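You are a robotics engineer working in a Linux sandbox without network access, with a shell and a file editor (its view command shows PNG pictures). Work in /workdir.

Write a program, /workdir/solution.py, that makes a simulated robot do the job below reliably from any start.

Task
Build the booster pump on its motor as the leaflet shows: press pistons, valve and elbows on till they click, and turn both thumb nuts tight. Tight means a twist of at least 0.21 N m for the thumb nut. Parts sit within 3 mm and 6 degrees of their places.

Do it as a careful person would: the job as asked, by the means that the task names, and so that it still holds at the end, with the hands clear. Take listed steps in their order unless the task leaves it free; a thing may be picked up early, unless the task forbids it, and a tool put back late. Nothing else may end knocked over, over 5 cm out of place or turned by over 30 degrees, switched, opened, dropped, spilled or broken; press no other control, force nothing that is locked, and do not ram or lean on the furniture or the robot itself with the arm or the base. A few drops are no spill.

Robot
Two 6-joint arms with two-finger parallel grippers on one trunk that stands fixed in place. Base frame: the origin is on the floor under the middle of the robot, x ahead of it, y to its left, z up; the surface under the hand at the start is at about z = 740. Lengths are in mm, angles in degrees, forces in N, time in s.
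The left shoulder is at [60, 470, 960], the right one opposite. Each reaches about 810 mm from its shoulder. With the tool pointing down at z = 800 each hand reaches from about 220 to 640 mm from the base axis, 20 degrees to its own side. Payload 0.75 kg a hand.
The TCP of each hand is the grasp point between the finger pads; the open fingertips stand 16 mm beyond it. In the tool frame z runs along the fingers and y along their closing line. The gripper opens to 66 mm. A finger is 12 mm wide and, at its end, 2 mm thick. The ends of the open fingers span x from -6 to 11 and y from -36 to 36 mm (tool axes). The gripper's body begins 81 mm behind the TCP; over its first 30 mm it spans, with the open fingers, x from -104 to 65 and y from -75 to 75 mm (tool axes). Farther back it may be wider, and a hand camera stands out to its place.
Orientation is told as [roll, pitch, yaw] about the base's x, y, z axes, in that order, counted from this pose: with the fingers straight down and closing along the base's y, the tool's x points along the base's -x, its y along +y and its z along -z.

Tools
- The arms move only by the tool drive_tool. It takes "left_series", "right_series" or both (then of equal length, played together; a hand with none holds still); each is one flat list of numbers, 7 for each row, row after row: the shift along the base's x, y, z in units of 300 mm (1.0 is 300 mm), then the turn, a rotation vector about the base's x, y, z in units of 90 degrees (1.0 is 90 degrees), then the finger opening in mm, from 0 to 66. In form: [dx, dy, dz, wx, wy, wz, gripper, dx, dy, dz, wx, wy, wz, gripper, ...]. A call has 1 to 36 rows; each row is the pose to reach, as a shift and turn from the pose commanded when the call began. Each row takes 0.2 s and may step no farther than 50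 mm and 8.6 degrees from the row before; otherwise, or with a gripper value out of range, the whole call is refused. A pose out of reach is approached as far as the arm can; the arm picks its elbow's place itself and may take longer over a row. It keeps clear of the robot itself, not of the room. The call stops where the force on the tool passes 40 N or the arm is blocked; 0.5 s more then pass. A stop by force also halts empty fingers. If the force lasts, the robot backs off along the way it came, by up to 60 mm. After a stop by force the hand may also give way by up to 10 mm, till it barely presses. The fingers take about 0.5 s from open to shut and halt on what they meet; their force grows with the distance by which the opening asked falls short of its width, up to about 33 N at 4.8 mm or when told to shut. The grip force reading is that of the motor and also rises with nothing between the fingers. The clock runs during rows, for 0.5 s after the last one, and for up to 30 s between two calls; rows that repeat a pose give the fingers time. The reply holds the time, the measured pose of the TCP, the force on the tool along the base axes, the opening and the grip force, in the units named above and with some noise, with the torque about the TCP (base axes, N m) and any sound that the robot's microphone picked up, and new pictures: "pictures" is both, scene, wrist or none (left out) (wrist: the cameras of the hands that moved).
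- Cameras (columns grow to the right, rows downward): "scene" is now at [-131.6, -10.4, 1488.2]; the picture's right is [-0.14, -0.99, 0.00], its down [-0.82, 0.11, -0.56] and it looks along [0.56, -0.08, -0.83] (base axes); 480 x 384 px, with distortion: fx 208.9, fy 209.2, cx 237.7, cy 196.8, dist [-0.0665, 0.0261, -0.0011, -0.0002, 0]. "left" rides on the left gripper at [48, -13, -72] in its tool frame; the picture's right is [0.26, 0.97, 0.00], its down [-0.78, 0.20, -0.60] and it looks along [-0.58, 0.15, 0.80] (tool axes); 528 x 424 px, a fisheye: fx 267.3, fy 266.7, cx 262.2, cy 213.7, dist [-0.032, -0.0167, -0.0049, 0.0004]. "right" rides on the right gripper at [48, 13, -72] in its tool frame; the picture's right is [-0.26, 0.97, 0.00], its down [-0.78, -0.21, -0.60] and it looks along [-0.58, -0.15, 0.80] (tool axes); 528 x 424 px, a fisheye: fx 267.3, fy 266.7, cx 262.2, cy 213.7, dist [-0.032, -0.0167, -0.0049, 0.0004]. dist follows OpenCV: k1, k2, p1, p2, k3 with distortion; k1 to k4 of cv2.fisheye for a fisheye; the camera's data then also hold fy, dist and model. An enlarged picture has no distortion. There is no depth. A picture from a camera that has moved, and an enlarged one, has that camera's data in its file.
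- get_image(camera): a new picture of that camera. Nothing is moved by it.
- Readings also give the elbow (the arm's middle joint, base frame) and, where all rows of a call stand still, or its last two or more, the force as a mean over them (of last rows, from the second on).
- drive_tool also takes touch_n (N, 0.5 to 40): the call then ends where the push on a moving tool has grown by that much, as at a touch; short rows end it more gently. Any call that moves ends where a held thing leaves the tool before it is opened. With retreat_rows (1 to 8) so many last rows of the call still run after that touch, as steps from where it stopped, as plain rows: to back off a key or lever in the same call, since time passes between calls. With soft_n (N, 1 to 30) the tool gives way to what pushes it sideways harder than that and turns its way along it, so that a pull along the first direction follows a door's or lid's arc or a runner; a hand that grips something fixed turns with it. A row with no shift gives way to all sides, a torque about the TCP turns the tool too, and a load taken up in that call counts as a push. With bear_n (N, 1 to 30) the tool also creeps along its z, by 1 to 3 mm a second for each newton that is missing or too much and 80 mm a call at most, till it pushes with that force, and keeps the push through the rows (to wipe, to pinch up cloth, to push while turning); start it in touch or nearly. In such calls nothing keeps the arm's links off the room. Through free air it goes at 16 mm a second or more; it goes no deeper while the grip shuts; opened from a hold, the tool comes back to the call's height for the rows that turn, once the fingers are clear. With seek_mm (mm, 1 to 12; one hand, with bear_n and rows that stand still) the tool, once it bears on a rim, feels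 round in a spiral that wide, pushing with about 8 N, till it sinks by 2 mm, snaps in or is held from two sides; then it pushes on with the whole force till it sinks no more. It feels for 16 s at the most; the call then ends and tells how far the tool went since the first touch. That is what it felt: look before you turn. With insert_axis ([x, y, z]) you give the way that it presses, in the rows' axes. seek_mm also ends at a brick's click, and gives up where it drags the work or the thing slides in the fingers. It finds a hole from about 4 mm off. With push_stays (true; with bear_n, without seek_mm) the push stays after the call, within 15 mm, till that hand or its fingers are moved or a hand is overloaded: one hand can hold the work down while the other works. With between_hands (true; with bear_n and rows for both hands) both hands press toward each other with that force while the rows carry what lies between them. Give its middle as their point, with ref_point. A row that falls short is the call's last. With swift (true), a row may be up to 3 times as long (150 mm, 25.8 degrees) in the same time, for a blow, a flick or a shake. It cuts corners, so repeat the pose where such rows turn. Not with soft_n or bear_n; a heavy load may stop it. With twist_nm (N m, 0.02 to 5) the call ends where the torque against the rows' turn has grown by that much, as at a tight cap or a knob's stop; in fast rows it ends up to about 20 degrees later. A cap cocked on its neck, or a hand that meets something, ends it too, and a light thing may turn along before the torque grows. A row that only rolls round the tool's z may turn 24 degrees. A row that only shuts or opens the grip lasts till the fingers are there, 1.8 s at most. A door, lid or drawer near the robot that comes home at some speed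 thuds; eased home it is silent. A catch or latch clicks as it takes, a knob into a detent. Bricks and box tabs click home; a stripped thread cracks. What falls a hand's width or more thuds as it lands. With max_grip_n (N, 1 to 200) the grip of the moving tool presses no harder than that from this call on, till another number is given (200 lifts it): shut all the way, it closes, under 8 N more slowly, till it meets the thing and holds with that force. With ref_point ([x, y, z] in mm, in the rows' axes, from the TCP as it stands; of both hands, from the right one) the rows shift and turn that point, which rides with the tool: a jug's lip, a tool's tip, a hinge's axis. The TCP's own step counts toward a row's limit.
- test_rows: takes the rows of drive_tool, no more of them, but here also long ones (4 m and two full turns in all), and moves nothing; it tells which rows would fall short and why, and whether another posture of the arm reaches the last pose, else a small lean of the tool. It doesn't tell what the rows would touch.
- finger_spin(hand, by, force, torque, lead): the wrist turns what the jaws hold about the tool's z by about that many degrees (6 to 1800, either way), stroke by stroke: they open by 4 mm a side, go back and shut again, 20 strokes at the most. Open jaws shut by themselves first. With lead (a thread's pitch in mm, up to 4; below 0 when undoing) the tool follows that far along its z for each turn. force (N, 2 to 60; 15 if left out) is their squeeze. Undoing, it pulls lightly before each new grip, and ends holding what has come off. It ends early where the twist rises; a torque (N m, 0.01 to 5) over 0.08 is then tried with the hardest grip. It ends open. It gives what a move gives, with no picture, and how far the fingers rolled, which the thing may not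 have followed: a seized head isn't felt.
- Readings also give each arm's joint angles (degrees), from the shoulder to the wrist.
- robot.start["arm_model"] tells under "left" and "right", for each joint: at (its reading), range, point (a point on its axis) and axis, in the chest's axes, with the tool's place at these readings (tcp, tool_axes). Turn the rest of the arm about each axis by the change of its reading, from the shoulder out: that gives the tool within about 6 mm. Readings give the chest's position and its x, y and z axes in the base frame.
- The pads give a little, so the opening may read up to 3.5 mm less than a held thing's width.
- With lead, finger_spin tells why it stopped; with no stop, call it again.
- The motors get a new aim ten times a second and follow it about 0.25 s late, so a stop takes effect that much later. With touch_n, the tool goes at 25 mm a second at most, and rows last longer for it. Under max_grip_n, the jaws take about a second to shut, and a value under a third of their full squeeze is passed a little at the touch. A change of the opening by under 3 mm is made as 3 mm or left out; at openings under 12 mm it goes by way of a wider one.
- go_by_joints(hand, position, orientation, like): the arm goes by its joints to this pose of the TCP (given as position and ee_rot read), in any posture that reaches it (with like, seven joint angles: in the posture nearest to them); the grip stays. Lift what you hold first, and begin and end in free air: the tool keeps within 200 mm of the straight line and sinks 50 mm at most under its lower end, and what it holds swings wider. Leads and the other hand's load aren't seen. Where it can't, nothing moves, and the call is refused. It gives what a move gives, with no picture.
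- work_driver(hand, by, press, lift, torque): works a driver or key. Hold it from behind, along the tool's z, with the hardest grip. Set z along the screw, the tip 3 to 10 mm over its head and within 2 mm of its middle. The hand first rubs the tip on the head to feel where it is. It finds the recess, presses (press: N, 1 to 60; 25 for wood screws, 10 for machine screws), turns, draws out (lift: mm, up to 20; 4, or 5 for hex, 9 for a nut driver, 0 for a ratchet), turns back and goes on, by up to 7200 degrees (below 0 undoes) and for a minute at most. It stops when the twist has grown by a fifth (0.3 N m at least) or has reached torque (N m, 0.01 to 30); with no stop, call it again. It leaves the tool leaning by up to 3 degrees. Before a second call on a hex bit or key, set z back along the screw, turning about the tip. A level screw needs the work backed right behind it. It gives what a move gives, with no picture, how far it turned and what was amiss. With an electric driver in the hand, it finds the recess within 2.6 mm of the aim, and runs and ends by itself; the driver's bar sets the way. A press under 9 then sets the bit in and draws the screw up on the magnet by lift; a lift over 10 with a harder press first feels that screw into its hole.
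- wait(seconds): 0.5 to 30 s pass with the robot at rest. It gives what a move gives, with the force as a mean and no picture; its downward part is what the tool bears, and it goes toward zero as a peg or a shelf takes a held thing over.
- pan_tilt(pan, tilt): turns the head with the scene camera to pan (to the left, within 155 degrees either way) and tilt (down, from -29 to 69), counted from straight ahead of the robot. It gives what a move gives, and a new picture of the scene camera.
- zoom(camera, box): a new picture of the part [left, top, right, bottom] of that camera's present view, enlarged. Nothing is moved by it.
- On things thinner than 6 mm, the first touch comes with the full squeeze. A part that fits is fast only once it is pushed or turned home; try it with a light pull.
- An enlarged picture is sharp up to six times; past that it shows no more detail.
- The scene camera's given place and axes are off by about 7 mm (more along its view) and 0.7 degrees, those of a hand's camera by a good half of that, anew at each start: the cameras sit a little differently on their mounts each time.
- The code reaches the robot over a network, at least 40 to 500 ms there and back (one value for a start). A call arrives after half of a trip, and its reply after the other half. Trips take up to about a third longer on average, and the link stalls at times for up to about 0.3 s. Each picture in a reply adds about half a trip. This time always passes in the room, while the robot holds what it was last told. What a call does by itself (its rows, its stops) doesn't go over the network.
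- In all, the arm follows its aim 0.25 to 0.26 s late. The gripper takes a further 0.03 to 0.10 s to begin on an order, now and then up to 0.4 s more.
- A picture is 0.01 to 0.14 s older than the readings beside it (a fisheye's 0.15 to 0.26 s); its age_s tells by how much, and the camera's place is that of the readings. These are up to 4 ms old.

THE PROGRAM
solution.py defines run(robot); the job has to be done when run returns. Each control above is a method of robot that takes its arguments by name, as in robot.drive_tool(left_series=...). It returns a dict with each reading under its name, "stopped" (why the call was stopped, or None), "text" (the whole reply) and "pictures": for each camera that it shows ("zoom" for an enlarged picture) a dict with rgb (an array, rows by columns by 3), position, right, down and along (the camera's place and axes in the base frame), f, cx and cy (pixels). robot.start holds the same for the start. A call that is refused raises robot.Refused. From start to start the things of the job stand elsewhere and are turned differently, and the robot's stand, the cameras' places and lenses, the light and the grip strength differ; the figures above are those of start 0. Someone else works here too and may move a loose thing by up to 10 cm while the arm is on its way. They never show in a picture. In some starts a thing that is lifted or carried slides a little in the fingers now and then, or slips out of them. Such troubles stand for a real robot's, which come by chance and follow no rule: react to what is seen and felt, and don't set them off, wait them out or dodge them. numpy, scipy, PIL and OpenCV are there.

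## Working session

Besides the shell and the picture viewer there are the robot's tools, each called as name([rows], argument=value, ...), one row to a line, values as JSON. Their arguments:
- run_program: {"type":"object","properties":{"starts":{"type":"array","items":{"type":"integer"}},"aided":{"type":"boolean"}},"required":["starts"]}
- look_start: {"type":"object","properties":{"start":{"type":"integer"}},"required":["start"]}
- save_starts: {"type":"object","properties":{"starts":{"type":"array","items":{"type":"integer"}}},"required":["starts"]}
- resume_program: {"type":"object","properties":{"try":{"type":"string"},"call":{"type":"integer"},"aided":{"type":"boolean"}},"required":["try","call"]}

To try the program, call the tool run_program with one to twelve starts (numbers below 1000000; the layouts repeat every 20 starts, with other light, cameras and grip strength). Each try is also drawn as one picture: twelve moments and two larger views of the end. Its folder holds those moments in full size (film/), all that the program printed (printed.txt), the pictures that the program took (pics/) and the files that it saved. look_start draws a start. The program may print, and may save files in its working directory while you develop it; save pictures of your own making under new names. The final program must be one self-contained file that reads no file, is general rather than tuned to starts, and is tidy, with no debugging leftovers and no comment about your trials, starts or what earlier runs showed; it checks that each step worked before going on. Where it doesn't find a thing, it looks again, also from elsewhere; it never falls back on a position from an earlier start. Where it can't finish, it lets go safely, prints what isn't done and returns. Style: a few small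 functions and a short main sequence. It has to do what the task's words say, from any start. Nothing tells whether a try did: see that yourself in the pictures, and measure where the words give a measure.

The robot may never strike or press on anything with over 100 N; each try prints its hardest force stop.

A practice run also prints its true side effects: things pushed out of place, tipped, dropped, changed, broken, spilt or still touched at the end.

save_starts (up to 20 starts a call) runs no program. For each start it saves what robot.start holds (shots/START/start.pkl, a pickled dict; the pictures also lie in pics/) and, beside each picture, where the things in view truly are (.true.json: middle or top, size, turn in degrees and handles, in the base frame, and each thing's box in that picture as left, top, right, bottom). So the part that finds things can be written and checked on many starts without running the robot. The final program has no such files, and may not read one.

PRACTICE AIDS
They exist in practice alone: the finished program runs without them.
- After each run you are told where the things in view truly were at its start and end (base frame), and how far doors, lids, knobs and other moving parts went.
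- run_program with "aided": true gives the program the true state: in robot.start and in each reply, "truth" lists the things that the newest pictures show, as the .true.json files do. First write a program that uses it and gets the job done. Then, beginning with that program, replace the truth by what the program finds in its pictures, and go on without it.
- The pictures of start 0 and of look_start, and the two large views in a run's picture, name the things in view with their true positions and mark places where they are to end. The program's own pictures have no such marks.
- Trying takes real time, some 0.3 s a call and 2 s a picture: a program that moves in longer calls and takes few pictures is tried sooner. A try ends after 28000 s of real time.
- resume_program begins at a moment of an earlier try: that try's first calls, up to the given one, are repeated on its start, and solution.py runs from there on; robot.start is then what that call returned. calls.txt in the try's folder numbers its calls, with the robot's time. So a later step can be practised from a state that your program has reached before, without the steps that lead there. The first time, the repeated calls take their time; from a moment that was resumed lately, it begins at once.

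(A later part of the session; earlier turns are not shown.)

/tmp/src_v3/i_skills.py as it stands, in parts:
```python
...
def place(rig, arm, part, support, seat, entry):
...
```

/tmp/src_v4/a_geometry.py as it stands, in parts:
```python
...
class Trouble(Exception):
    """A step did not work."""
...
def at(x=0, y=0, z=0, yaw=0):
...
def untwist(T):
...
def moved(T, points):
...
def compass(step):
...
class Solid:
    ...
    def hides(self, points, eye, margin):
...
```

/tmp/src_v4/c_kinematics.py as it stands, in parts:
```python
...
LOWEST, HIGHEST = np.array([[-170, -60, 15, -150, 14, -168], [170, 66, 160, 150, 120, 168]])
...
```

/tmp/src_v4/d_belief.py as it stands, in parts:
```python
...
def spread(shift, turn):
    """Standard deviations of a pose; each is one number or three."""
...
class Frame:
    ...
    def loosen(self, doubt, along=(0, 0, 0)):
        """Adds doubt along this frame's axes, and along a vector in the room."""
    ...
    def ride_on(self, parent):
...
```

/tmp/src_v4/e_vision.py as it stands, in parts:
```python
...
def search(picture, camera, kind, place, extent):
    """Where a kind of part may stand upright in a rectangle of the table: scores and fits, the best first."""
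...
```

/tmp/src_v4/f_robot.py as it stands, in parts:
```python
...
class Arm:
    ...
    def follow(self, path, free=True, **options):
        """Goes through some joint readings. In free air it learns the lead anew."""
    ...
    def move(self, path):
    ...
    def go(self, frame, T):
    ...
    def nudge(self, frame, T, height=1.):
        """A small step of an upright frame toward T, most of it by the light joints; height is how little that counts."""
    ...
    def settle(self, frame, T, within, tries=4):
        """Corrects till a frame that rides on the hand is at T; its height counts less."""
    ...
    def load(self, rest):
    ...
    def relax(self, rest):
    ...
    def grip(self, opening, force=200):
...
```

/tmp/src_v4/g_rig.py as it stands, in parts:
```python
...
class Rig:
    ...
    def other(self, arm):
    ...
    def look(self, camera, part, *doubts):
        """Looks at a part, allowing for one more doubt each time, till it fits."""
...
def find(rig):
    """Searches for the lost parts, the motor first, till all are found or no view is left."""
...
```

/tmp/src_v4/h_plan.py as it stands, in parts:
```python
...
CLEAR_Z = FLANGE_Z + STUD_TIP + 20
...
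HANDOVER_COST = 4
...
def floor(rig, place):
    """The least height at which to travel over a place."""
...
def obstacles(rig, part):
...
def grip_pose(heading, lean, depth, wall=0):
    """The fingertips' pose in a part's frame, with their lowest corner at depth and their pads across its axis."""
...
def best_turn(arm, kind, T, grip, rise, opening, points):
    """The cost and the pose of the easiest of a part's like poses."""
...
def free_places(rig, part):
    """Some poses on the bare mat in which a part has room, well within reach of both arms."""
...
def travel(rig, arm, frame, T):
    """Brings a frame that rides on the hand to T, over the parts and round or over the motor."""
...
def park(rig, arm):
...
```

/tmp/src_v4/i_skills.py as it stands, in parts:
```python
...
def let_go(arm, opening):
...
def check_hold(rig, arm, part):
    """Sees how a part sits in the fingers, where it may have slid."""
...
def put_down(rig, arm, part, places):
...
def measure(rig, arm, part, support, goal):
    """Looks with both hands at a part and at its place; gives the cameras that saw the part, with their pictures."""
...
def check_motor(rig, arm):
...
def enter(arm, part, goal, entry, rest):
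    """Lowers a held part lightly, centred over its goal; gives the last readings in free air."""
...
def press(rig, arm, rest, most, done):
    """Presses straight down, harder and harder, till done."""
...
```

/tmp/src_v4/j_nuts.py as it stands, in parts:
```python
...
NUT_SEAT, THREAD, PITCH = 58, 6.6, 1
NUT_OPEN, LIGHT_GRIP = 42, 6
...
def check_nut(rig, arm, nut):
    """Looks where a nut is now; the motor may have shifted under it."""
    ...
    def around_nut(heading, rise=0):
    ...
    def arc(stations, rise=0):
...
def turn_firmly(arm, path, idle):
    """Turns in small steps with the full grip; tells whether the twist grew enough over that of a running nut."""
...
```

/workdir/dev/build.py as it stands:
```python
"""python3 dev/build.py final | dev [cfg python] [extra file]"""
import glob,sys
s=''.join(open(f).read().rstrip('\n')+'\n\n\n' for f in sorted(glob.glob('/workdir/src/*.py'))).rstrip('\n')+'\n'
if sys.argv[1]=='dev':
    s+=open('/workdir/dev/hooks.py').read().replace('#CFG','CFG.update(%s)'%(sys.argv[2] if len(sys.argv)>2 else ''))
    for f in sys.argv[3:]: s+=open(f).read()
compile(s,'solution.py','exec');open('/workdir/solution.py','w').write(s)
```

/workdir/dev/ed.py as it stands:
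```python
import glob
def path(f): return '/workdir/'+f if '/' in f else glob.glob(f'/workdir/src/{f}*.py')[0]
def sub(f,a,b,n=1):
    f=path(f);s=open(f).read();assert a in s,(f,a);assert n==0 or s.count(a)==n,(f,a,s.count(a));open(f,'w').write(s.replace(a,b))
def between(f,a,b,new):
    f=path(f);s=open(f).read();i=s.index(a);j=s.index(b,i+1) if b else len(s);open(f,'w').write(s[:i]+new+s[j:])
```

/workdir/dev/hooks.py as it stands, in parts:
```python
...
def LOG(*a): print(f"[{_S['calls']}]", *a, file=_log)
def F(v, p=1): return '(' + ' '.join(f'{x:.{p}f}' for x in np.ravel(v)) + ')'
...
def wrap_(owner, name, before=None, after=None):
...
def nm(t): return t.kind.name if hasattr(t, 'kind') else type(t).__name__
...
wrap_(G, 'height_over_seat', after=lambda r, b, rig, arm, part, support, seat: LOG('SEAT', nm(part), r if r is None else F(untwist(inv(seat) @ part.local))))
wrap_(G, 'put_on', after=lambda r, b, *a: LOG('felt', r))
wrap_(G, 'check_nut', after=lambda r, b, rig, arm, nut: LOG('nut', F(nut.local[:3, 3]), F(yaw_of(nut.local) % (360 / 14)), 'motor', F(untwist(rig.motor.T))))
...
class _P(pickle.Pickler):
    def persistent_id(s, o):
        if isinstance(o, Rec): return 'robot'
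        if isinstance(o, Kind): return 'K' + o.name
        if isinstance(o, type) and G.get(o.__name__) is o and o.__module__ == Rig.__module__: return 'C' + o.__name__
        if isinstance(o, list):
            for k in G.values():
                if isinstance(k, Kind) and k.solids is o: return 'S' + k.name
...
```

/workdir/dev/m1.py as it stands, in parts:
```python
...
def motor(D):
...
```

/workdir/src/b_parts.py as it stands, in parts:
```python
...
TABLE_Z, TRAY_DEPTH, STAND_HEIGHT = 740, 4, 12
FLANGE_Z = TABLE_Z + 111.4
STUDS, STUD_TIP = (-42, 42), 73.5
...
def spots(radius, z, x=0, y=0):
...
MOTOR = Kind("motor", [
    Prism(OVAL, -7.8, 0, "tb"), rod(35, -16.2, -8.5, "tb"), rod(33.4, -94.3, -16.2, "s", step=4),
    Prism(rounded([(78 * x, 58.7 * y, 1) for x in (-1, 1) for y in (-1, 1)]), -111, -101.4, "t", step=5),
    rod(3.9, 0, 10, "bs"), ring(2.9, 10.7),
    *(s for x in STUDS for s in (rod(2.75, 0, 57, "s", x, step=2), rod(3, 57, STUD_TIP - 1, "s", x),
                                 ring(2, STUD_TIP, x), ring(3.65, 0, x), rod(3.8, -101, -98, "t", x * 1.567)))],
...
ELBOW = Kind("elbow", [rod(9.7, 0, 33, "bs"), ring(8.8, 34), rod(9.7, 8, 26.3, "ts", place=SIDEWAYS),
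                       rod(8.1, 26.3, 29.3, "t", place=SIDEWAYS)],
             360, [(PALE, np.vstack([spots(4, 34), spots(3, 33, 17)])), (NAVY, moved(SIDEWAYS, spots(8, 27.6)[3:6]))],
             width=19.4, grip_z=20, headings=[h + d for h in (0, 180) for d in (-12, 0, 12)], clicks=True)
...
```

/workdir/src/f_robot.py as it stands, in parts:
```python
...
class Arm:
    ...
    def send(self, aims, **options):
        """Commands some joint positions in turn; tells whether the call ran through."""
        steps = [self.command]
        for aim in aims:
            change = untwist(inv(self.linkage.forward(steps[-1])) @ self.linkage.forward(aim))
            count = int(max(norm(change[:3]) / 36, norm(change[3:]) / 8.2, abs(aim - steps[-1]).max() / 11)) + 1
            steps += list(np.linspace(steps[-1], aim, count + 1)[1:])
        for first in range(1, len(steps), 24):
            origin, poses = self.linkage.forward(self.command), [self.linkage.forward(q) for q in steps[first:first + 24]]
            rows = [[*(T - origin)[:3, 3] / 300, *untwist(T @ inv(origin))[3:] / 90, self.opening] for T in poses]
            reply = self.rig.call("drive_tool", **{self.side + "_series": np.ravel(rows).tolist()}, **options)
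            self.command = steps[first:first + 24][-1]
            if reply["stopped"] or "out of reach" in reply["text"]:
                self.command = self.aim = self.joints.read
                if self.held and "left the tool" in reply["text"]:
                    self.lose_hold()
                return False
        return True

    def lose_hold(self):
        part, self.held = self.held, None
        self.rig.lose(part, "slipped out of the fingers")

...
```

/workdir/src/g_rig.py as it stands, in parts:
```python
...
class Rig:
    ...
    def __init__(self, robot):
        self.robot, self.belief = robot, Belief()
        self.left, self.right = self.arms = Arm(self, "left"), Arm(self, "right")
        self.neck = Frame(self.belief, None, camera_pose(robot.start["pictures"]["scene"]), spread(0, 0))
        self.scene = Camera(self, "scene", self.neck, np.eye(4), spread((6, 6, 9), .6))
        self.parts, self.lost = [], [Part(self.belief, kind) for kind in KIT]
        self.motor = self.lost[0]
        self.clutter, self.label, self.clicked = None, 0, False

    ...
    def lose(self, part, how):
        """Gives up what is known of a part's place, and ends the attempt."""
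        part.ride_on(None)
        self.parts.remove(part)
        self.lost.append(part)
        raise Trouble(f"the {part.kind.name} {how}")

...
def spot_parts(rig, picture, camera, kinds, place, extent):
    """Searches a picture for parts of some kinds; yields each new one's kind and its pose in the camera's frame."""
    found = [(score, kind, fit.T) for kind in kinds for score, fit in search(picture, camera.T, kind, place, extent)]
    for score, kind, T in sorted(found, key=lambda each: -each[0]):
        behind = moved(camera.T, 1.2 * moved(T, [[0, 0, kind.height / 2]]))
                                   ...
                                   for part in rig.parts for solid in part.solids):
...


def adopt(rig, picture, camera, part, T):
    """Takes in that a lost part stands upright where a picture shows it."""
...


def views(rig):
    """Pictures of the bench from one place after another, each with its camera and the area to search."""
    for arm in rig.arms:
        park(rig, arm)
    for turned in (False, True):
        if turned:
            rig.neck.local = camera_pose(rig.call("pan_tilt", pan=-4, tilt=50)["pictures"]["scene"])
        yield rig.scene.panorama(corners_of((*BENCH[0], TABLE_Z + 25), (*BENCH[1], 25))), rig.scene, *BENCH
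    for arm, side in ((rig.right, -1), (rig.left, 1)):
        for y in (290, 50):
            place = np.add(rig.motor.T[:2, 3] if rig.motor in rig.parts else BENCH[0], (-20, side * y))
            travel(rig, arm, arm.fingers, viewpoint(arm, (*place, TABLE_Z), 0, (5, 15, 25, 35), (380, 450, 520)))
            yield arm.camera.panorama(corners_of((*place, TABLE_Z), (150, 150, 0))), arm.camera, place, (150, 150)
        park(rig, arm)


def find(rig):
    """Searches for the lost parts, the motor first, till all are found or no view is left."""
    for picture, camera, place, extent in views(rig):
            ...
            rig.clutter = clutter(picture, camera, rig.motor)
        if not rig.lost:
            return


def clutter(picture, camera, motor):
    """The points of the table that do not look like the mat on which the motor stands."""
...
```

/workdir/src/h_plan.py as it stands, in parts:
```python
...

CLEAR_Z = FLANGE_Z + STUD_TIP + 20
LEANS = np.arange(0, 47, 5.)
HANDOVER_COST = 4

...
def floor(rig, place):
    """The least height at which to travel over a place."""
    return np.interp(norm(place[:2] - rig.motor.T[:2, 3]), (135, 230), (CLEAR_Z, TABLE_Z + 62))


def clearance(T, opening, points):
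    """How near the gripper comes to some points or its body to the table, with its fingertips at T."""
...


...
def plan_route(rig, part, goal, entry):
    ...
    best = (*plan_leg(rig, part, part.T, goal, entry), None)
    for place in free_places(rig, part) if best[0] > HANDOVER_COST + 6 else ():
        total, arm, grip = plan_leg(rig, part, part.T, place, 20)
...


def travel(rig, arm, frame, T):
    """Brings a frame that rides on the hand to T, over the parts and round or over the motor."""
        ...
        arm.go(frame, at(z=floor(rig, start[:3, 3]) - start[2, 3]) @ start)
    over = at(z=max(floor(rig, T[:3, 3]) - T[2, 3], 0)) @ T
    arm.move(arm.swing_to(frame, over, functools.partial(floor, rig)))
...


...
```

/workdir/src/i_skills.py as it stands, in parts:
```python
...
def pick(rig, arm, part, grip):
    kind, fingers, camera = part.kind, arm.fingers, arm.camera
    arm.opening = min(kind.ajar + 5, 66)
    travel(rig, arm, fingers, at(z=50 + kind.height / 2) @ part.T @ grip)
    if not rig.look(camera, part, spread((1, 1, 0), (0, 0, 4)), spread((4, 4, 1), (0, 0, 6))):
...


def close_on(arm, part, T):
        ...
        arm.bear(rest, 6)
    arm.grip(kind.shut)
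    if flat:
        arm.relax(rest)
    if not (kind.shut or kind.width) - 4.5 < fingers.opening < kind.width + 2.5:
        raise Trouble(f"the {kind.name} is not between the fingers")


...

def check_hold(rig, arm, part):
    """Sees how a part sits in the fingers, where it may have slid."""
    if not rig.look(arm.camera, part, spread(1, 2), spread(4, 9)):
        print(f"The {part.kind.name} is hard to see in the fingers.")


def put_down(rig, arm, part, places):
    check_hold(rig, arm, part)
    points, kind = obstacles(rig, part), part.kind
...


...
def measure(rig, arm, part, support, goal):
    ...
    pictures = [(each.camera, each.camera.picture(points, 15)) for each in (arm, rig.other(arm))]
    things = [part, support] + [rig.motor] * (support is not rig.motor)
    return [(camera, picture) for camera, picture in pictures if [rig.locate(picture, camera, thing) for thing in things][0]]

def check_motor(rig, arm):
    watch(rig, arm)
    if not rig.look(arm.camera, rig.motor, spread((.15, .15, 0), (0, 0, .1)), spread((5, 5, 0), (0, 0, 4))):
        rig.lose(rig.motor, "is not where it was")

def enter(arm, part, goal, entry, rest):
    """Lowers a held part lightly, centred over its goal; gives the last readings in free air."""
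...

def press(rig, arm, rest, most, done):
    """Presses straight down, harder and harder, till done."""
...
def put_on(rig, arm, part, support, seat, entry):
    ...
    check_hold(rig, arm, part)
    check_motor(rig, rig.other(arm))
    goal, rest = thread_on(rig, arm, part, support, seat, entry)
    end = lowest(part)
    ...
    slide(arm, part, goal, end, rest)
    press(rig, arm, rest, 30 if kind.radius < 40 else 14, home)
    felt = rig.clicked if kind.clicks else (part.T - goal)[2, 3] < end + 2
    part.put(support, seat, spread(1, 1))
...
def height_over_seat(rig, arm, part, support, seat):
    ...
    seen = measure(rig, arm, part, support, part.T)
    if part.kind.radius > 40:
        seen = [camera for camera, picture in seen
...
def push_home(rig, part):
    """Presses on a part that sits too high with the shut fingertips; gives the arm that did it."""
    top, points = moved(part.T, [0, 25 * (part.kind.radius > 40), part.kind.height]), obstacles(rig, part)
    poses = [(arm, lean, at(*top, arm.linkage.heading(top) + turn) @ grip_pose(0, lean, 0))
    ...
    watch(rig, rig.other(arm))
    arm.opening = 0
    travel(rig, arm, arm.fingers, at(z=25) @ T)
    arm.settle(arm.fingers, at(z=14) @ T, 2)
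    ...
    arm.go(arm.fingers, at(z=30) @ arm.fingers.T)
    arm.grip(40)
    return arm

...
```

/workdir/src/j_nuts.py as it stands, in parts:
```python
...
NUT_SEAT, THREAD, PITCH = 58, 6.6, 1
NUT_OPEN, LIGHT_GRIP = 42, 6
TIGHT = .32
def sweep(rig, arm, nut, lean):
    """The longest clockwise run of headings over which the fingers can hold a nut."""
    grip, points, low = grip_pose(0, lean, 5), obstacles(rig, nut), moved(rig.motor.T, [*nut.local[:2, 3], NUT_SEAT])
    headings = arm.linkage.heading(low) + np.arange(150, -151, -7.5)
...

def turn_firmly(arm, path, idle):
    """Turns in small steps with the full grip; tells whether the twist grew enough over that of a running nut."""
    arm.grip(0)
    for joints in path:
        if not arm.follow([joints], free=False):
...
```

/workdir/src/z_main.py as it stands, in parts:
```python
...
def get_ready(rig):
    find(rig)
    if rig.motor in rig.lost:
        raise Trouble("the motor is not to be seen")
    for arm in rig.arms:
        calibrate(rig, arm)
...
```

```bash
cd /workdir && sed -n 1226,1349p runs/036_start8/log.txt | grep -v "  fit" | sed -E 's/ t[0-9]+ / /; s/Fingers to //; s/\{.max_grip_n.: ([0-9]+)\}/G\1/; s/ motor .*//' | cut -c1-150 | head -90
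```

```text
[719] -- tighten
[721] L n21 (380.0 470.0 990.0) err (5.5 3.7 2.0) rot (1.1 -0.1 0.9) F (2.9 0.9 0.0) M -0.03 g 13.4 q (1 -12 113 -4 69 1) 
[723] R n32 (353.3 -58.5 946.0) err (0.0 1.3 8.4) rot (0.7 1.4 0.1) F (-0.2 -2.0 -0.3) M 0.0 g 42.0 q (54 30 63 2 86 -147) 
[724] nut (-41.8 -0.1 64.9) (11.8)
[725] R n1 (353.4 -58.5 937.0) err (-0.3 -0.1 4.2) rot (-0.2 1.9 0.4) F (0.2 0.4 0.6) M -0.04 g 42.0 q (54 31 64 1 85 -148) 
[726] R n1 (353.4 -58.5 937.0) err (-0.2 -0.6 0.5) rot (-0.3 1.7 -0.0) F (0.2 0.2 1.0) M 0.01 g 42.0 q (54 31 65 1 84 -147) 
[727] R n1 (353.4 -58.5 937.0) err (0.2 -0.6 -1.6) rot (-0.4 1.8 -0.1) F (0.1 -0.4 1.4) M -0.02 g 42.0 q (54 31 65 1 84 -147) 
[728] R n1 (353.4 -58.5 937.0) err (0.2 -0.6 -1.7) rot (-0.4 1.8 0.2) F (0.3 -0.7 -0.9) M 0.0 g 42.0 q (54 31 65 1 84 -147) 
[729] R n2 (353.4 -58.5 923.0) err (-0.2 1.2 -2.9) rot (-0.3 0.5 0.2) F (2.0 5.0 0.0) M 0.01 g 42.0 q (55 32 68 0 81 -147) 
[730] R n2 tips (352.4 -57.5 918.3) F (2.9 5.2 0.3) M 0.01 g 28.2 q (55 31 68 0 80 -147) G6
[732] R n40 tips (352.3 -56.5 919.9) F (2.3 5.3 -0.6) M 0.01 g 26.6 q (55 31 68 -1 80 153) 
[733] R n2 tips (352.1 -56.7 920.0) F (3.0 3.0 -0.6) M 0.02 g 41.6 q (55 31 68 -1 80 153) G200
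[735] R n40 tips (351.8 -59.9 917.2) F (2.8 5.2 0.0) M -0.05 g 41.6 q (55 31 70 -0 79 -146) 
[736] nut (-41.8 -0.1 64.1) (9.6)
[737] R n1 (353.4 -58.6 920.2) err (0.9 0.5 -0.0) rot (0.7 -1.0 -0.0) F (4.4 4.1 -0.1) M -0.03 g 41.6 q (55 30 70 -0 78 -146) 
[738] R n2 tips (353.1 -57.3 920.4) F (2.8 5.0 0.0) M -0.02 g 28.4 q (55 30 70 -0 78 -146) G6
[740] R n40 tips (352.4 -58.3 923.2) F (-1.0 -0.5 -2.2) M 0.05 g 26.6 q (55 31 68 -0 81 153) 
[741] R n2 tips (352.1 -57.7 923.4) F (0.7 2.0 0.0) M 0.01 g 41.6 q (55 31 68 -0 81 153) G200
[743] R n40 tips (353.1 -58.0 918.3) F (0.9 3.1 -1.4) M -0.04 g 41.6 q (55 31 69 0 79 -147) 
[744] nut (-41.8 -0.1 63.4) (21.9)
[745] R n2 tips (352.7 -57.5 918.4) F (4.0 6.7 -0.7) M -0.01 g 28.6 q (55 31 70 0 79 -147) G6
[747] R n40 tips (352.4 -58.2 923.5) F (2.7 2.7 4.2) M 0.05 g 26.6 q (55 31 68 -1 81 153) 
[748] R n2 tips (352.3 -58.2 923.6) F (0.7 0.3 -0.8) M 0.02 g 41.8 q (55 31 68 -1 81 153) G200
[750] R n40 tips (353.1 -59.0 917.8) F (0.3 0.5 -1.2) M -0.02 g 41.8 q (55 31 69 -0 79 -146) 
[751] nut (-41.8 -0.1 62.7) (9.6)
[752] R n1 (353.1 -58.6 918.8) err (1.0 0.1 0.7) rot (0.3 -0.2 0.1) F (2.7 5.7 -0.1) M -0.05 g 41.8 q (55 31 69 0 79 -147) 
[753] R n2 tips (353.0 -57.3 919.6) F (3.1 4.3 -0.2) M 0.0 g 28.6 q (55 31 69 0 79 -147) G6
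[755] R n40 tips (352.2 -58.5 921.5) F (0.8 1.9 1.0) M 0.04 g 26.6 q (55 31 68 -1 80 153) 
[756] R n2 tips (352.2 -58.4 921.7) F (-0.1 -0.2 -0.6) M 0.01 g 41.6 q (55 31 68 -1 80 153) G200
[758] R n40 tips (351.3 -59.2 917.2) F (0.3 1.6 -0.5) M 0.01 g 41.6 q (55 31 70 0 79 -147) 
[759] nut (-41.8 -0.0 62.0) (22.0)
[760] R n1 (353.2 -58.5 918.1) err (0.1 1.1 -0.9) rot (0.8 -0.6 0.2) F (3.7 4.5 0.3) M 0.01 g 41.6 q (55 30 70 -0 78 -147) 
[761] R n2 tips (353.2 -57.2 917.3) F (2.9 5.4 -1.2) M 0.0 g 28.6 q (55 30 70 -0 77 -147) G6
[763] R n40 tips (352.3 -58.7 921.3) F (-2.5 -2.4 -1.5) M 0.05 g 26.6 q (55 31 68 -1 80 153) 
[764] R n2 tips (352.4 -58.5 921.6) F (-1.0 -2.5 -1.7) M 0.02 g 41.6 q (55 31 68 -1 80 153) G200
[766] R n40 tips (354.8 -58.9 916.8) F (1.8 1.9 -1.5) M -0.03 g 41.6 q (55 31 69 0 79 -147) 
[767] nut (-41.8 -0.0 61.2) (8.9)
[768] R n1 (353.2 -58.5 917.4) err (1.1 -0.4 -0.8) rot (0.3 -0.0 0.1) F (4.6 5.5 0.1) M 0.01 g 41.6 q (55 31 70 0 79 -147) 
[769] R n2 tips (351.4 -58.2 916.5) F (3.9 4.9 -0.1) M -0.01 g 28.6 q (55 31 70 0 79 -147) G6
[771] R n40 tips (352.4 -57.6 921.5) F (1.6 1.9 1.9) M 0.03 g 26.6 q (55 31 68 -1 80 153) 
[772] R n2 tips (352.0 -57.8 921.1) F (2.3 3.9 1.4) M 0.03 g 41.6 q (55 31 68 -1 80 154) G200
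[774] R n40 tips (351.1 -59.0 916.4) F (0.2 0.1 -1.2) M -0.03 g 41.6 q (55 31 70 0 79 -146) 
[775] nut (-41.8 -0.0 60.5) (21.9)
[776] R n1 (353.1 -58.5 916.6) err (0.6 0.9 0.3) rot (0.4 -0.6 0.2) F (3.9 4.0 -0.1) M -0.04 g 41.6 q (55 31 70 -0 78 -147) 
[777] R n2 tips (353.7 -57.0 916.8) F (3.3 6.4 -0.6) M -0.01 g 28.6 q (55 30 70 -0 78 -147) G6
[779] R n40 tips (352.2 -58.2 919.0) F (1.4 1.1 2.6) M 0.04 g 26.6 q (55 31 68 -1 80 153) 
[780] R n2 tips (352.2 -57.0 919.1) F (2.0 3.2 0.2) M 0.02 g 41.6 q (55 31 68 -1 80 154) G200
[782] R n40 tips (353.7 -59.7 913.9) F (2.7 2.5 -0.1) M 0.0 g 41.6 q (55 31 70 -0 78 -147) 
[783] nut (-41.8 -0.0 59.8) (8.7)
[784] R n1 (353.1 -58.5 915.9) err (-0.1 0.1 -1.4) rot (0.6 -0.0 -0.0) F (2.8 4.8 -0.1) M -0.03 g 41.6 q (55 31 70 0 78 -147) 
[785] R n2 tips (352.1 -57.8 915.3) F (2.3 4.4 -0.4) M 0.01 g 28.6 q (55 30 71 0 77 -147) G6
[787] R n40 tips (352.2 -59.6 921.0) F (0.2 -1.8 -0.4) M 0.07 g 26.8 q (55 31 69 -1 80 153) 
[788] R n2 tips (352.3 -57.6 921.0) F (0.7 2.1 0.1) M -0.01 g 41.8 q (55 31 69 -1 80 154) G200
[790] R n40 tips (353.7 -57.1 915.5) F (1.8 2.0 -0.4) M 0.02 g 41.8 q (55 31 70 -0 78 -146) 
[791] nut (-41.8 -0.0 59.1) (17.4)
[792] R n2 tips (351.9 -58.0 915.6) F (0.2 1.2 0.3) M 0.03 g 28.6 q (55 31 70 -0 78 -147) G6
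[793] STOPPED stopped in row 14 (right hand): the held thing left the tool; the commanded pose is now the measured one
[793] TEXT stopped in row 14 (right hand): the held thing left the tool; the commanded pose is now the measured one
[793] R n40 tips (344.3 -47.9 920.4) F (2.4 4.1 -1.3) M 0.08 g 11.9 q (57 31 69 -0 77 -50) 
[794] R n2 tips (345.5 -48.5 920.4) F (-1.0 0.0 0.3) M 0.01 g 41.6 q (57 31 69 0 77 -50) G200
[797] R n40 tips (349.7 -60.2 917.7) F (1.0 1.2 -1.3) M 0.02 g 41.6 q (55 30 70 -0 79 -146) 
[798] nut (-41.8 -0.0 58.5) (16.9)
[799] R n1 (352.4 -59.0 914.6) err (0.7 1.1 2.9) rot (0.6 -0.4 -0.0) F (1.6 3.1 -0.2) M 0.01 g 41.6 q (55 30 70 0 78 -146) 
[800] R n1 (352.4 -59.0 914.6) err (-0.7 -1.8 -0.5) rot (-0.0 -0.2 -0.0) F (2.2 2.1 0.1) M -0.03 g 41.6 q (55 30 71 -0 78 -146) 
[801] R n1 (352.4 -59.0 914.6) err (-0.5 -1.6 -0.6) rot (0.0 -0.3 -0.0) F (-1.5 -2.1 0.4) M 0.01 g 41.6 q (55 30 71 -0 78 -146) 
[802] R n2 tips (350.9 -58.5 914.1) F (-0.9 0.2 3.9) M -0.04 g 27.9 q (55 30 71 -0 78 -147) G200
[803] R n1 tips (350.8 -58.5 914.1) F (-4.6 -6.1 -1.8) M 0.2 g 27.9 q (55 30 71 0 78 -145) 
[804] R n1 tips (350.7 -58.6 914.2) F (-3.3 -5.9 -3.4) M 0.22 g 27.9 q (55 31 70 0 78 -142) 
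[805] R n1 tips (350.8 -58.7 914.3) F (-2.4 -4.1 1.4) M 0.24 g 27.9 q (55 31 70 0 78 -139) 
[806] R n1 tips (351.5 -58.7 914.3) F (-2.5 -4.2 0.3) M 0.22 g 27.9 q (55 30 70 0 78 -136) 
[807] R n1 tips (352.2 -58.6 914.5) F (0.8 -2.8 2.3) M 0.2 g 28.2 q (55 31 70 0 78 -133) 
[808] R n1 tips (352.4 -58.7 914.7) F (-3.7 -5.6 -5.0) M 0.17 g 27.9 q (55 31 70 -0 78 -130) 
[809] R n1 tips (352.8 -58.5 914.8) F (-1.2 -3.6 0.5) M 0.16 g 27.7 q (55 31 70 0 78 -126) 
[810] R n1 tips (352.9 -58.7 915.0) F (-1.6 -3.7 -1.9) M 0.09 g 27.5 q (55 31 70 0 78 -123) 
[811] R n1 tips (353.8 -58.9 914.8) F (-0.4 -2.5 4.7) M -0.01 g 27.3 q (55 31 70 0 78 -119) 
[812] R n1 tips (354.4 -59.3 914.9) F (2.0 -0.5 0.4) M -0.03 g 26.4 q (55 31 70 -0 78 -116) 
[813] R n1 tips (354.4 -59.5 914.9) F (-2.1 -4.4 -3.7) M 0.11 g 26.4 q (55 31 70 -0 78 -114) 
[814] R n1 tips (354.6 -59.4 914.9) F (2.2 -0.5 5.0) M 0.2 g 26.2 q (55 31 70 -0 78 -111) 
[815] R n1 tips (354.7 -59.6 914.9) F (0.3 -1.7 2.2) M 0.32 g 26.2 q (55 31 70 -0 78 -109) 
[816] R n1 tips (354.7 -59.8 914.9) F (0.7 -0.6 1.9) M 0.32 g 26.2 q (55 31 70 -0 78 -106) 
[817] R n1 tips (354.8 -60.0 914.9) F (1.4 -2.2 2.0) M 0.3 g 26.2 q (55 31 70 -0 78 -103) 
[818] R n1 tips (354.8 -60.3 914.9) F (0.9 -1.9 7.1) M 0.32 g 26.2 q (55 31 70 -0 77 -100) 
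[819] R n1 tips (355.0 -60.6 914.9) F (1.2 -2.1 1.6) M 0.39 g 26.4 q (55 31 70 -0 77 -98) 
[819] FIRM True 0.39 idle 0.05
[819] -- let_go
[820] R n2 tips (351.3 -57.5 915.3) F (-0.1 -0.5 0.0) M -0.03 g 42.2 q (56 31 70 -0 77 -95) G200
[821] R n4 (351.3 -57.5 945.3) err (1.3 3.0 -3.1) rot (0.7 -0.5 0.0) F (0.4 0.8 -2.8) M 0.02 g 42.2 q (56 30 67 -0 81 -95) 
[821] ==== checkpoint 13 real 2376s
[821]      
[821]       drive housing (0.5 -0.6 0.2 -0.0 0.1 0.1)
```

```bash
cd /workdir/dev && cat > /tmp/e1.py <<'EOF'
from ed import *
sub('b', 'spots(8, 27.6)[3:6]', 'spots(8, 27.6)[4:6]')
# --- robot
sub('f', '''        for aim in aims:
            change =''', '''        for aim in np.clip(aims, LOWEST - 3, HIGHEST + 3):
            change =''')
sub('f', '''    def lose_hold(self):''', '''    def squashes(self, part):
        return self.held is part and self.fingers.opening < part.kind.width - 3.6

    def lose_hold(self):''')
# --- rig
sub('g', 'self.clutter, self.label, self.clicked = None, 0, False', 'self.clutter, self.doubted, self.label, self.clicked = None, [], 0, False')
sub('g', '''        part.ride_on(None)
        self.parts.remove(part)
        self.lost.append(part)
        raise''', '''        if part in self.parts:
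            part.ride_on(None)
            self.parts.remove(part)
            self.lost.append(part)
            self.doubted.append(part.T[:3, 3])
        raise''')
between('g', '    found = [(score, kind, fit.T)', 'def adopt', '''    found = [(score * .8 ** sum(norm(moved(camera.T, fit.T[:3, 3]) - spot) < 15 for spot in rig.doubted), kind, fit.T)
             for kind in kinds for score, fit in search(picture, camera.T, kind, place, extent)]
    for score, kind, T in sorted(found, key=lambda each: -each[0]):
        behind = moved(camera.T, 1.2 * moved(T, [[0, 0, kind.height / 2]]))
        hidden = (solid.hides(moved(inv(part.T), behind), (inv(part.T) @ camera.T)[:3, 3], 2)[0]
                  for part in rig.parts for solid in part.solids)
        if score > .35 and (kind is MOTOR or not any(hidden)):
            yield kind, T


''')
sub('g', '''        if not rig.lost:
            return
''', '''        if not rig.lost:
            return
    if rig.motor in rig.lost:
        raise Trouble("the motor is not to be seen")
''')
sub('z', '''    if rig.motor in rig.lost:
        raise Trouble("the motor is not to be seen")
''', '')
# --- plan
sub('h', '''CLEAR_Z = FLANGE_Z + STUD_TIP + 20
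''', '')
sub('h', 'HANDOVER_COST = 4', 'HANDOVER_COST = 6')
sub('h', 'best[0] > HANDOVER_COST + 6', 'best[0] > HANDOVER_COST + 8')
sub('h', '''    return np.interp(norm(place[:2] - rig.motor.T[:2, 3]), (135, 230), (CLEAR_Z, TABLE_Z + 62))''',
'''    top = max([STUD_TIP] + [23.3 + 40 + ELBOW.height for part in rig.parts if part.parent and part.kind is ELBOW and part.T[2, 3] > FLANGE_Z and isinstance(part.parent, Part)])
    return np.interp(norm(place[:2] - rig.motor.T[:2, 3]), (135, 230), (top + 20, TABLE_Z + 62))''')
between('h', '    top = max([STUD_TIP]', 'def clearance', '''    tops = [part.T[2, 3] + part.kind.height for part in rig.parts if isinstance(part.parent, Part)]
    return np.interp(norm(place[:2] - rig.motor.T[:2, 3]), (135, 230), (max([FLANGE_Z + STUD_TIP, *tops]) + 20, TABLE_Z + 62))


''')
between('h', 'def travel', '    over = at(', '''def travel(rig, arm, frame, T, opening=66):
    """Brings a frame that rides on the hand to T, over the parts and round or over the motor; opening is for an empty hand."""
    for _ in range(2):
        short = floor(rig, frame.T[:3, 3]) - frame.T[2, 3]
        if short > 7:
            arm.go(frame, at(z=short) @ frame.T)
    if not arm.held:
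        arm.opening = opening
''')
# --- skills
sub('i', '''    arm.opening = min(kind.ajar + 5, 66)
    travel(rig, arm, fingers, at(z=50 + kind.height / 2) @ part.T @ grip)''', '''    travel(rig, arm, fingers, at(z=50 + kind.height / 2) @ part.T @ grip, min(kind.ajar + 5, 66))''')
sub('i', '    arm.grip(kind.shut)\n', '    arm.grip(0)\n')
sub('i', '(kind.shut or kind.width) - 4.5 < fingers.opening', '(2.5 if kind.width < 13 else kind.width - 4.5) < fingers.opening')
between('i', 'def check_hold', 'def put_down', '''def check_hold(rig, arm, part):
    """Sees how a part sits in the fingers, where it may have slid; tells whether that is known."""
    if arm.fingers.opening < 2.5:
        arm.lose_hold()
    return arm.squashes(part) or rig.look(arm.camera, part, spread(1, 2), spread(4, 9))


''')
sub('i', '''    things = [part, support] + [rig.motor] * (support is not rig.motor)''', '''    things = [part] * (not arm.squashes(part)) + [support] + [rig.motor] * (support is not rig.motor)''')
sub('i', '''    if not rig.look(arm.camera, rig.motor, spread((.15, .15, 0), (0, 0, .1)), spread((5, 5, 0), (0, 0, 4))):''',
'''    if not rig.look(arm.camera, rig.motor, *(spread((shift, shift, 0), (0, 0, .7 * shift)) for shift in (.15, 5, 15))):''')
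between('i', 'def enter', 'def press', '''def enter(arm, part, goal, entry, depth, rest):
    """Lowers a held part lightly, centred over its goal, to a depth under entry; gives the last readings in free air."""
    blocked, before = 0, 0
    for _ in range(16):
        *aside, height = (part.T - goal)[:3, 3]
        if entry + 1.5 < height < before - 1:
            rest = arm.rest()
        blocked, before = blocked + (arm.load(rest) > 4.5), height
        if height < entry - depth or blocked > 2:
            break
        sink = max(height - entry - 2, 2.5 if norm(aside) < .7 or height < entry else .3)
        arm.nudge(part, at(z=height - min(sink, .7 * (6 - arm.load(rest)))) @ goal, .5)
    return rest


def is_guided(rig, arm, part, support, goal, entry):
    """Whether a held part has got onto what guides it. A plate may have met one stud and tipped in the fingers."""
    if (part.T - goal)[2, 3] > entry - 2.5:
        return False
    if part.kind.is_plate:
        part.loosen(spread(.5, 3))
        measure(rig, arm, part, support, part.T)
    return moved(inv(goal) @ part.T, [[x * part.kind.is_plate, 0, 0] for x in STUDS])[:, 2].max() < entry - 1.5


def thread_on(rig, arm, part, support, seat, entry):
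    """Brings a held part over the studs or the peg that guide it; gives its goal and the readings in free air."""
    kind, points = part.kind, obstacles(rig, part)
    total, T = best_turn(arm, kind, support.T @ seat, inv(part.local), entry + 10, kind.ajar, points)
    if total == np.inf:
        raise Trouble(f"the {kind.name} sits too far askew in the fingers")
    turned = inv(support.T) @ T

    def goal(height=0):
        return at(z=height) @ support.T @ turned

    travel(rig, arm, part, goal(max(entry + 26, floor(rig, T[:3, 3]) - T[2, 3])))
    check_motor(rig, rig.other(arm))
    arm.go(part, goal(entry + 26))
    for aside in [(0, 0)] * 2 + list(1.2 * compass(90)):
        part.loosen(spread(.8, 1.8))
        for height in (15, 7):
            arm.go(part, goal(entry + height))
            arm.settle(part, goal(entry + height), 2.5)
            if not (measure(rig, arm, part, support, goal(entry - kind.height)) or check_hold(rig, arm, part)):
                raise Trouble(f"the {kind.name} is not to be seen in the fingers")
        rest = enter(arm, part, at(*aside) @ goal(), entry, 4.5 if kind.is_plate else 2.5, arm.rest())
        if is_guided(rig, arm, part, support, goal(), entry):
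            return goal(), rest
        arm.relax(rest)
    raise Trouble(f"the {kind.name} does not go on")


''')
sub('i', '''    check_motor(rig, rig.other(arm))
    goal, rest = thread_on''', '''    goal, rest = thread_on''')
sub('i', '''    press(rig, arm, rest, 30 if kind.radius < 40 else 14, home)
''', '''    press(rig, arm, rest, 14 if kind.is_plate else 30, home)
    if (part.T - goal)[2, 3] > end + 6:
        raise Trouble(f"the {kind.name} sticks on its way down")
''')
sub('i', 'if part.kind.radius > 40:', 'if part.kind.is_plate:')
sub('i', '25 * (part.kind.radius > 40)', '25 * part.kind.is_plate')
sub('i', '''    arm.opening = 0
    travel(rig, arm, arm.fingers, at(z=25) @ T)''', '''    travel(rig, arm, arm.fingers, at(z=25) @ T, 0)''')
sub('i', '''    arm.grip(40)
    return arm''', '''    arm.grip(66)
    return arm''')
# --- nuts
sub('j', '''NUT_OPEN, LIGHT_GRIP = 42, 6''', '''NUT_OPEN, NUT_GRIP_Z, LIGHT_GRIP = 42, 4, 6''')
sub('j', 'grip_pose(0, lean, 5)', 'grip_pose(0, lean, NUT_GRIP_Z)', 2)
between('j', '    check_motor(rig, rig.other(arm))', 'def turn_firmly', '''    def turn_lightly():
        arm.grip(0, LIGHT_GRIP)
        rise = -1
        for stations in np.array_split(headings[1:], 1 + len(headings) // 10):
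            if not arm.follow(arc(stations, rise), free=False):
                return
            rise -= np.clip(.8 * (fingers.T - around_nut(stations[-1]))[2, 3], -2, 2)
        idle.append(arm.twist)
        nut.local = nut.local @ at(z=-min(.9 * PITCH * span / 360, nut.local[2, 3] - NUT_SEAT))

    check_motor(rig, rig.other(arm))
    park(rig, rig.other(arm))
    idle, at_seat = [.05], 0
    travel(rig, arm, fingers, around_nut(headings[0], 25), NUT_OPEN)
    check_nut(rig, arm, nut)
    arm.settle(fingers, around_nut(headings[0], 16), 2.5)
    arm.go(fingers, around_nut(headings[0], 3))
    for _ in range(int(720 * THREAD / PITCH / span)):
        arm.settle(fingers, around_nut(headings[0]), 1.5, 3)
        if at_seat < 250:
            turn_lightly()
        elif turn_firmly(arm, arc(np.arange(headings[0], headings[-1], -3)[1:], -.5), np.median(idle)):
            let_go(arm, NUT_OPEN)
            return
        arm.grip(NUT_OPEN)
        arm.move(arc(headings[-2::-1], 1))
        check_nut(rig, arm, nut)
        at_seat += span * (nut.local[2, 3] < NUT_SEAT + 1)
        if at_seat > 1200:
            break
    raise Trouble("the thumb nut does not get tight")


''')
# --- main
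between('z', '    for arm in rig.arms:\n        if arm.held:', 'def persist', '''    for arm in rig.arms:
        if arm.held:
            arm.go(arm.held, at(z=30) @ arm.held.T)
        elif arm.fingers.T[2, 3] < floor(rig, arm.fingers.T[:3, 3]):
            let_go(arm, min(arm.fingers.opening + 10, 66))
    for arm in rig.arms:
        if arm.held:
            park(rig, rig.other(arm))
            if rig.motor in rig.lost:
                find(rig)
            put_down(rig, arm, arm.held, free_places(rig, arm.held))
    for arm in rig.arms:
        park(rig, arm)


''')
sub('dev/hooks.py', "wrap_(G, 'put_on',", "wrap_(G, 'is_guided', after=lambda r, b, rig, arm, part, support, goal, entry: LOG('GUIDED', r, nm(part), F(untwist(inv(goal) @ part.T) - [0, 0, entry, 0, 0, 0])))\nwrap_(G, 'put_on',")
EOF
PYTHONPATH=. python3 /tmp/e1.py && python3 build.py dev && cat p1.py fake.py | head -120; grep -n CLEAR_Z ../src/*.py *.py | head
```

```text
from fake import *
def fake_clutter(n,rig):
    # mat between the trays, from the low-res start picture with the arms ignored
    pts=grid(rig.motor.T[:2,3],280,5);bad=np.zeros(len(pts),bool)
    h=next(p for p in rig.parts if p.kind is HOUSING);w=next(p for p in rig.parts if p.kind is BEARING)
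    for T,c,half in ((h.T,(61,-50),(128,112)),(w.T,(48,-27),(135,118))):
        q=moved(inv(T),np.c_[pts,np.zeros(len(pts))])[:,:2]-c
        bad|=(abs(q)<half).all(1)
    bad|=pts[:,0]<(h.T[0,3]+w.T[0,3])/2-85
    bad|=pts[:,0]>rig.motor.T[0,3]+20
    q=moved(inv(rig.motor.T),np.c_[pts,np.zeros(len(pts))])[:,:2];bad|=(abs(q)<(80,60)).all(1)
    return pts[bad]
if __name__=='__main__':
  for n in map(int,sys.argv[1:] or range(20)):
    rig=fake_rig(n);s=f'{n:2}';rig.clutter=fake_clutter(n,rig);t0=time.time()
    for kind,on,seat,entry in leaflet(0):
        part=next(p for p in rig.parts if p.kind is kind and p.parent is None);sup=next(p for p in rig.parts if p.kind is on)
        s+=f' {kind.name[:2]}:'
        try:
            for _ in range(3):
                a,g,pl=plan_route(rig,part,sup.T@seat,entry)
                c=plan_leg(rig,part,part.T,sup.T@seat if pl is None else pl,entry if pl is None else 20)[0]
                s+=f'{a.side[0]}{c:.0f}/{180-tilt_of(g):.0f}'
                if pl is None: break
                part.put(None,pl,spread(0,0));s+='>'
        except Trouble: s+='NONE'
        part.put(sup,seat,spread(0,0))
        if kind is NUT:
            sw=[(arm,lean,sweep(rig,arm,part,lean)) for arm,lean in itertools.product(rig.arms,np.arange(0,56,5))]
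            _,arm,lean,h=least((lean/3.5-min(len(run),28)-99*(len(run)>8),arm,lean,run) for arm,lean,run in sw);s+=f'[{arm.side[0]}{(len(h)-1)*7.5:.0f}/{lean}]'
    print(s,f'{time.time()-t0:.0f}s',flush=True)
from lib import *
class FakeRobot:
    def __init__(s,n): s.start=pickle.load(open(f'/workdir/shots/{n}/start.pkl','rb'))
NAMES={k.name:k for k in KINDS};NAMES['pump motor']=MOTOR;NAMES['pump elbow']=ELBOW
def all_things(n):
    T={}
    for c in ('scene','left','right'):
        for t in json.load(open(f'/workdir/shots/{n}/pics/000_{c}.true.json'))['things']: T[(t['name'],tuple(t['centre']))]=t
    return list(T.values())
def true_pose(t):
    k=NAMES[t['name']];T=at(*t['centre'][:2],TABLE_Z+k.rests,t['yaw'])
    return T@at(-9.8) if k is ELBOW else T
REF=None
def fake_rig(n):
    rig=Rig(FakeRobot(n));things=all_things(n)
    things.sort(key=lambda t:KINDS.index(NAMES[t['name']]))
    def add(k,T):
        p=next(p for p in rig.lost if p.kind is k);p.put(None,T,spread(0,0));rig.lost.remove(p);rig.parts.append(p);return p
    for t in things:
        if any(p.kind is NAMES[t['name']] for p in rig.lost): e=add(NAMES[t['name']],true_pose(t))
    if rig.lost: add(ELBOW,e.T@at(58,30))
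    assert not rig.lost
    return rig
```

```bash
cd /workdir/dev && (timeout 280 python3 p1.py 0 6 9 12 15 & timeout 280 python3 p1.py 10 17 18 19 & wait) 2>&1 | cut -c1-260; python3 -c "import pyflakes" 2>&1 | tail -1
```

```text
10 ca:r2/10 wo:r1/10 dr:l1/0>r2/15 di:l10/45 pi:r2/15 pi:r3/15 pi:r3/10 pi:r5/10 va:l1/0>r2/15 ou:r2/10 he:l6/20 pu:r2/15 th:r3/25[r120/35] th:r1/5[r300/0] el:r2/20 el:r2/15 36s
 0 ca:r4/20 wo:r3/15 dr:l3/15 di:l4/10 pi:r2/10 pi:r5/30 pi:r3/10 pi:r6/20 va:l2/10 ou:r2/10 he:l2/10 pu:r6/20 th:r2/15[l300/0] th:r2/15[r135/25] el:r5/30 el:r1/0>l2/15 44s
 6 ca:r4/35 wo:r7/35 dr:l5/40 di:l8/40 pi:r2/20 pi:r4/30 pi:r4/20 pi:r11/20 va:l6/40 ou:r2/20 he:l8/45 pu:r4/35>l5/40 th:r3/25[r120/35] th:r2/25[r105/30] el:r3/15>l4/45 el:r2/15>l4/40 33s
17 ca:r1/5 wo:r1/5 dr:l1/10>r2/15 di:r8/40 pi:r2/5 pi:r2/5 pi:r2/10 pi:r3/5 va:l1/10>r3/15 ou:r1/10 he:l1/15>r2/5 pu:r2/15 th:r1/5[r300/0] th:r2/15[r135/25] el:r3/20 el:r2/15 42s
 9 ca:r1/5 wo:r1/10 dr:l7/40 di:l9/40 pi:r2/10 pi:r4/20 pi:r2/5 pi:r5/5 va:l8/40 ou:r2/10 he:l5/25 pu:r2/15 th:r3/25[l120/30] th:r1/0[r300/0] el:r2/15 el:r2/15 20s
18 ca:r1/0 wo:r1/0 dr:l1/0>r2/5 di:l9/40 pi:r2/0 pi:r2/0 pi:r2/0 pi:r5/10 va:l13/45 ou:r1/0 he:l8/25 pu:r2/5 th:r1/0[r300/0] th:r2/10[r150/15] el:r2/5 el:r2/10 30s
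12 ca:r2/15 wo:r2/15 dr:l0/0>r2/20 di:l0/0>r5/20 pi:r2/15 pi:r7/15 pi:r3/20 pi:r5/20 va:l0/0>r3/20 ou:r2/20 he:l1/0>r3/25 pu:r2/20 th:r1/10[r150/10] th:r3/30[r105/40] el:r3/20 el:r3/25 38s
19 ca:r2/5 wo:r1/5 dr:l1/10>r3/15 di:l1/10>r5/15 pi:r2/5 pi:r4/30 pi:r2/5 pi:r4/5 va:l1/10>r3/15 ou:r2/10 he:l1/10>r2/5 pu:r3/15 th:r2/15[r150/25] th:r1/10[r300/0] el:r2/10 el:r4/25 45s
15 ca:r3/25 wo:r2/25 dr:l1/10>r4/35 di:l1/10>r6/35 pi:r4/30 pi:r5/30 pi:r4/25 pi:r7/40 va:l1/10>r4/35 ou:r3/30 he:l1/15>r4/30 pu:r4/30 th:r5/45[r75/45] th:r2/20[r135/35] el:r4/35 el:r3/30 36s
ModuleNotFoundError: No module named 'pyflakes'
```

```bash
cd /workdir && python3 dev/build.py dev && grep -c "def is_guided" solution.py && cp -r src /tmp/src_v5; ls runs | tail -5
```

```text
1
035_start0
036_start0
036_start12
036_start5
036_start8
```

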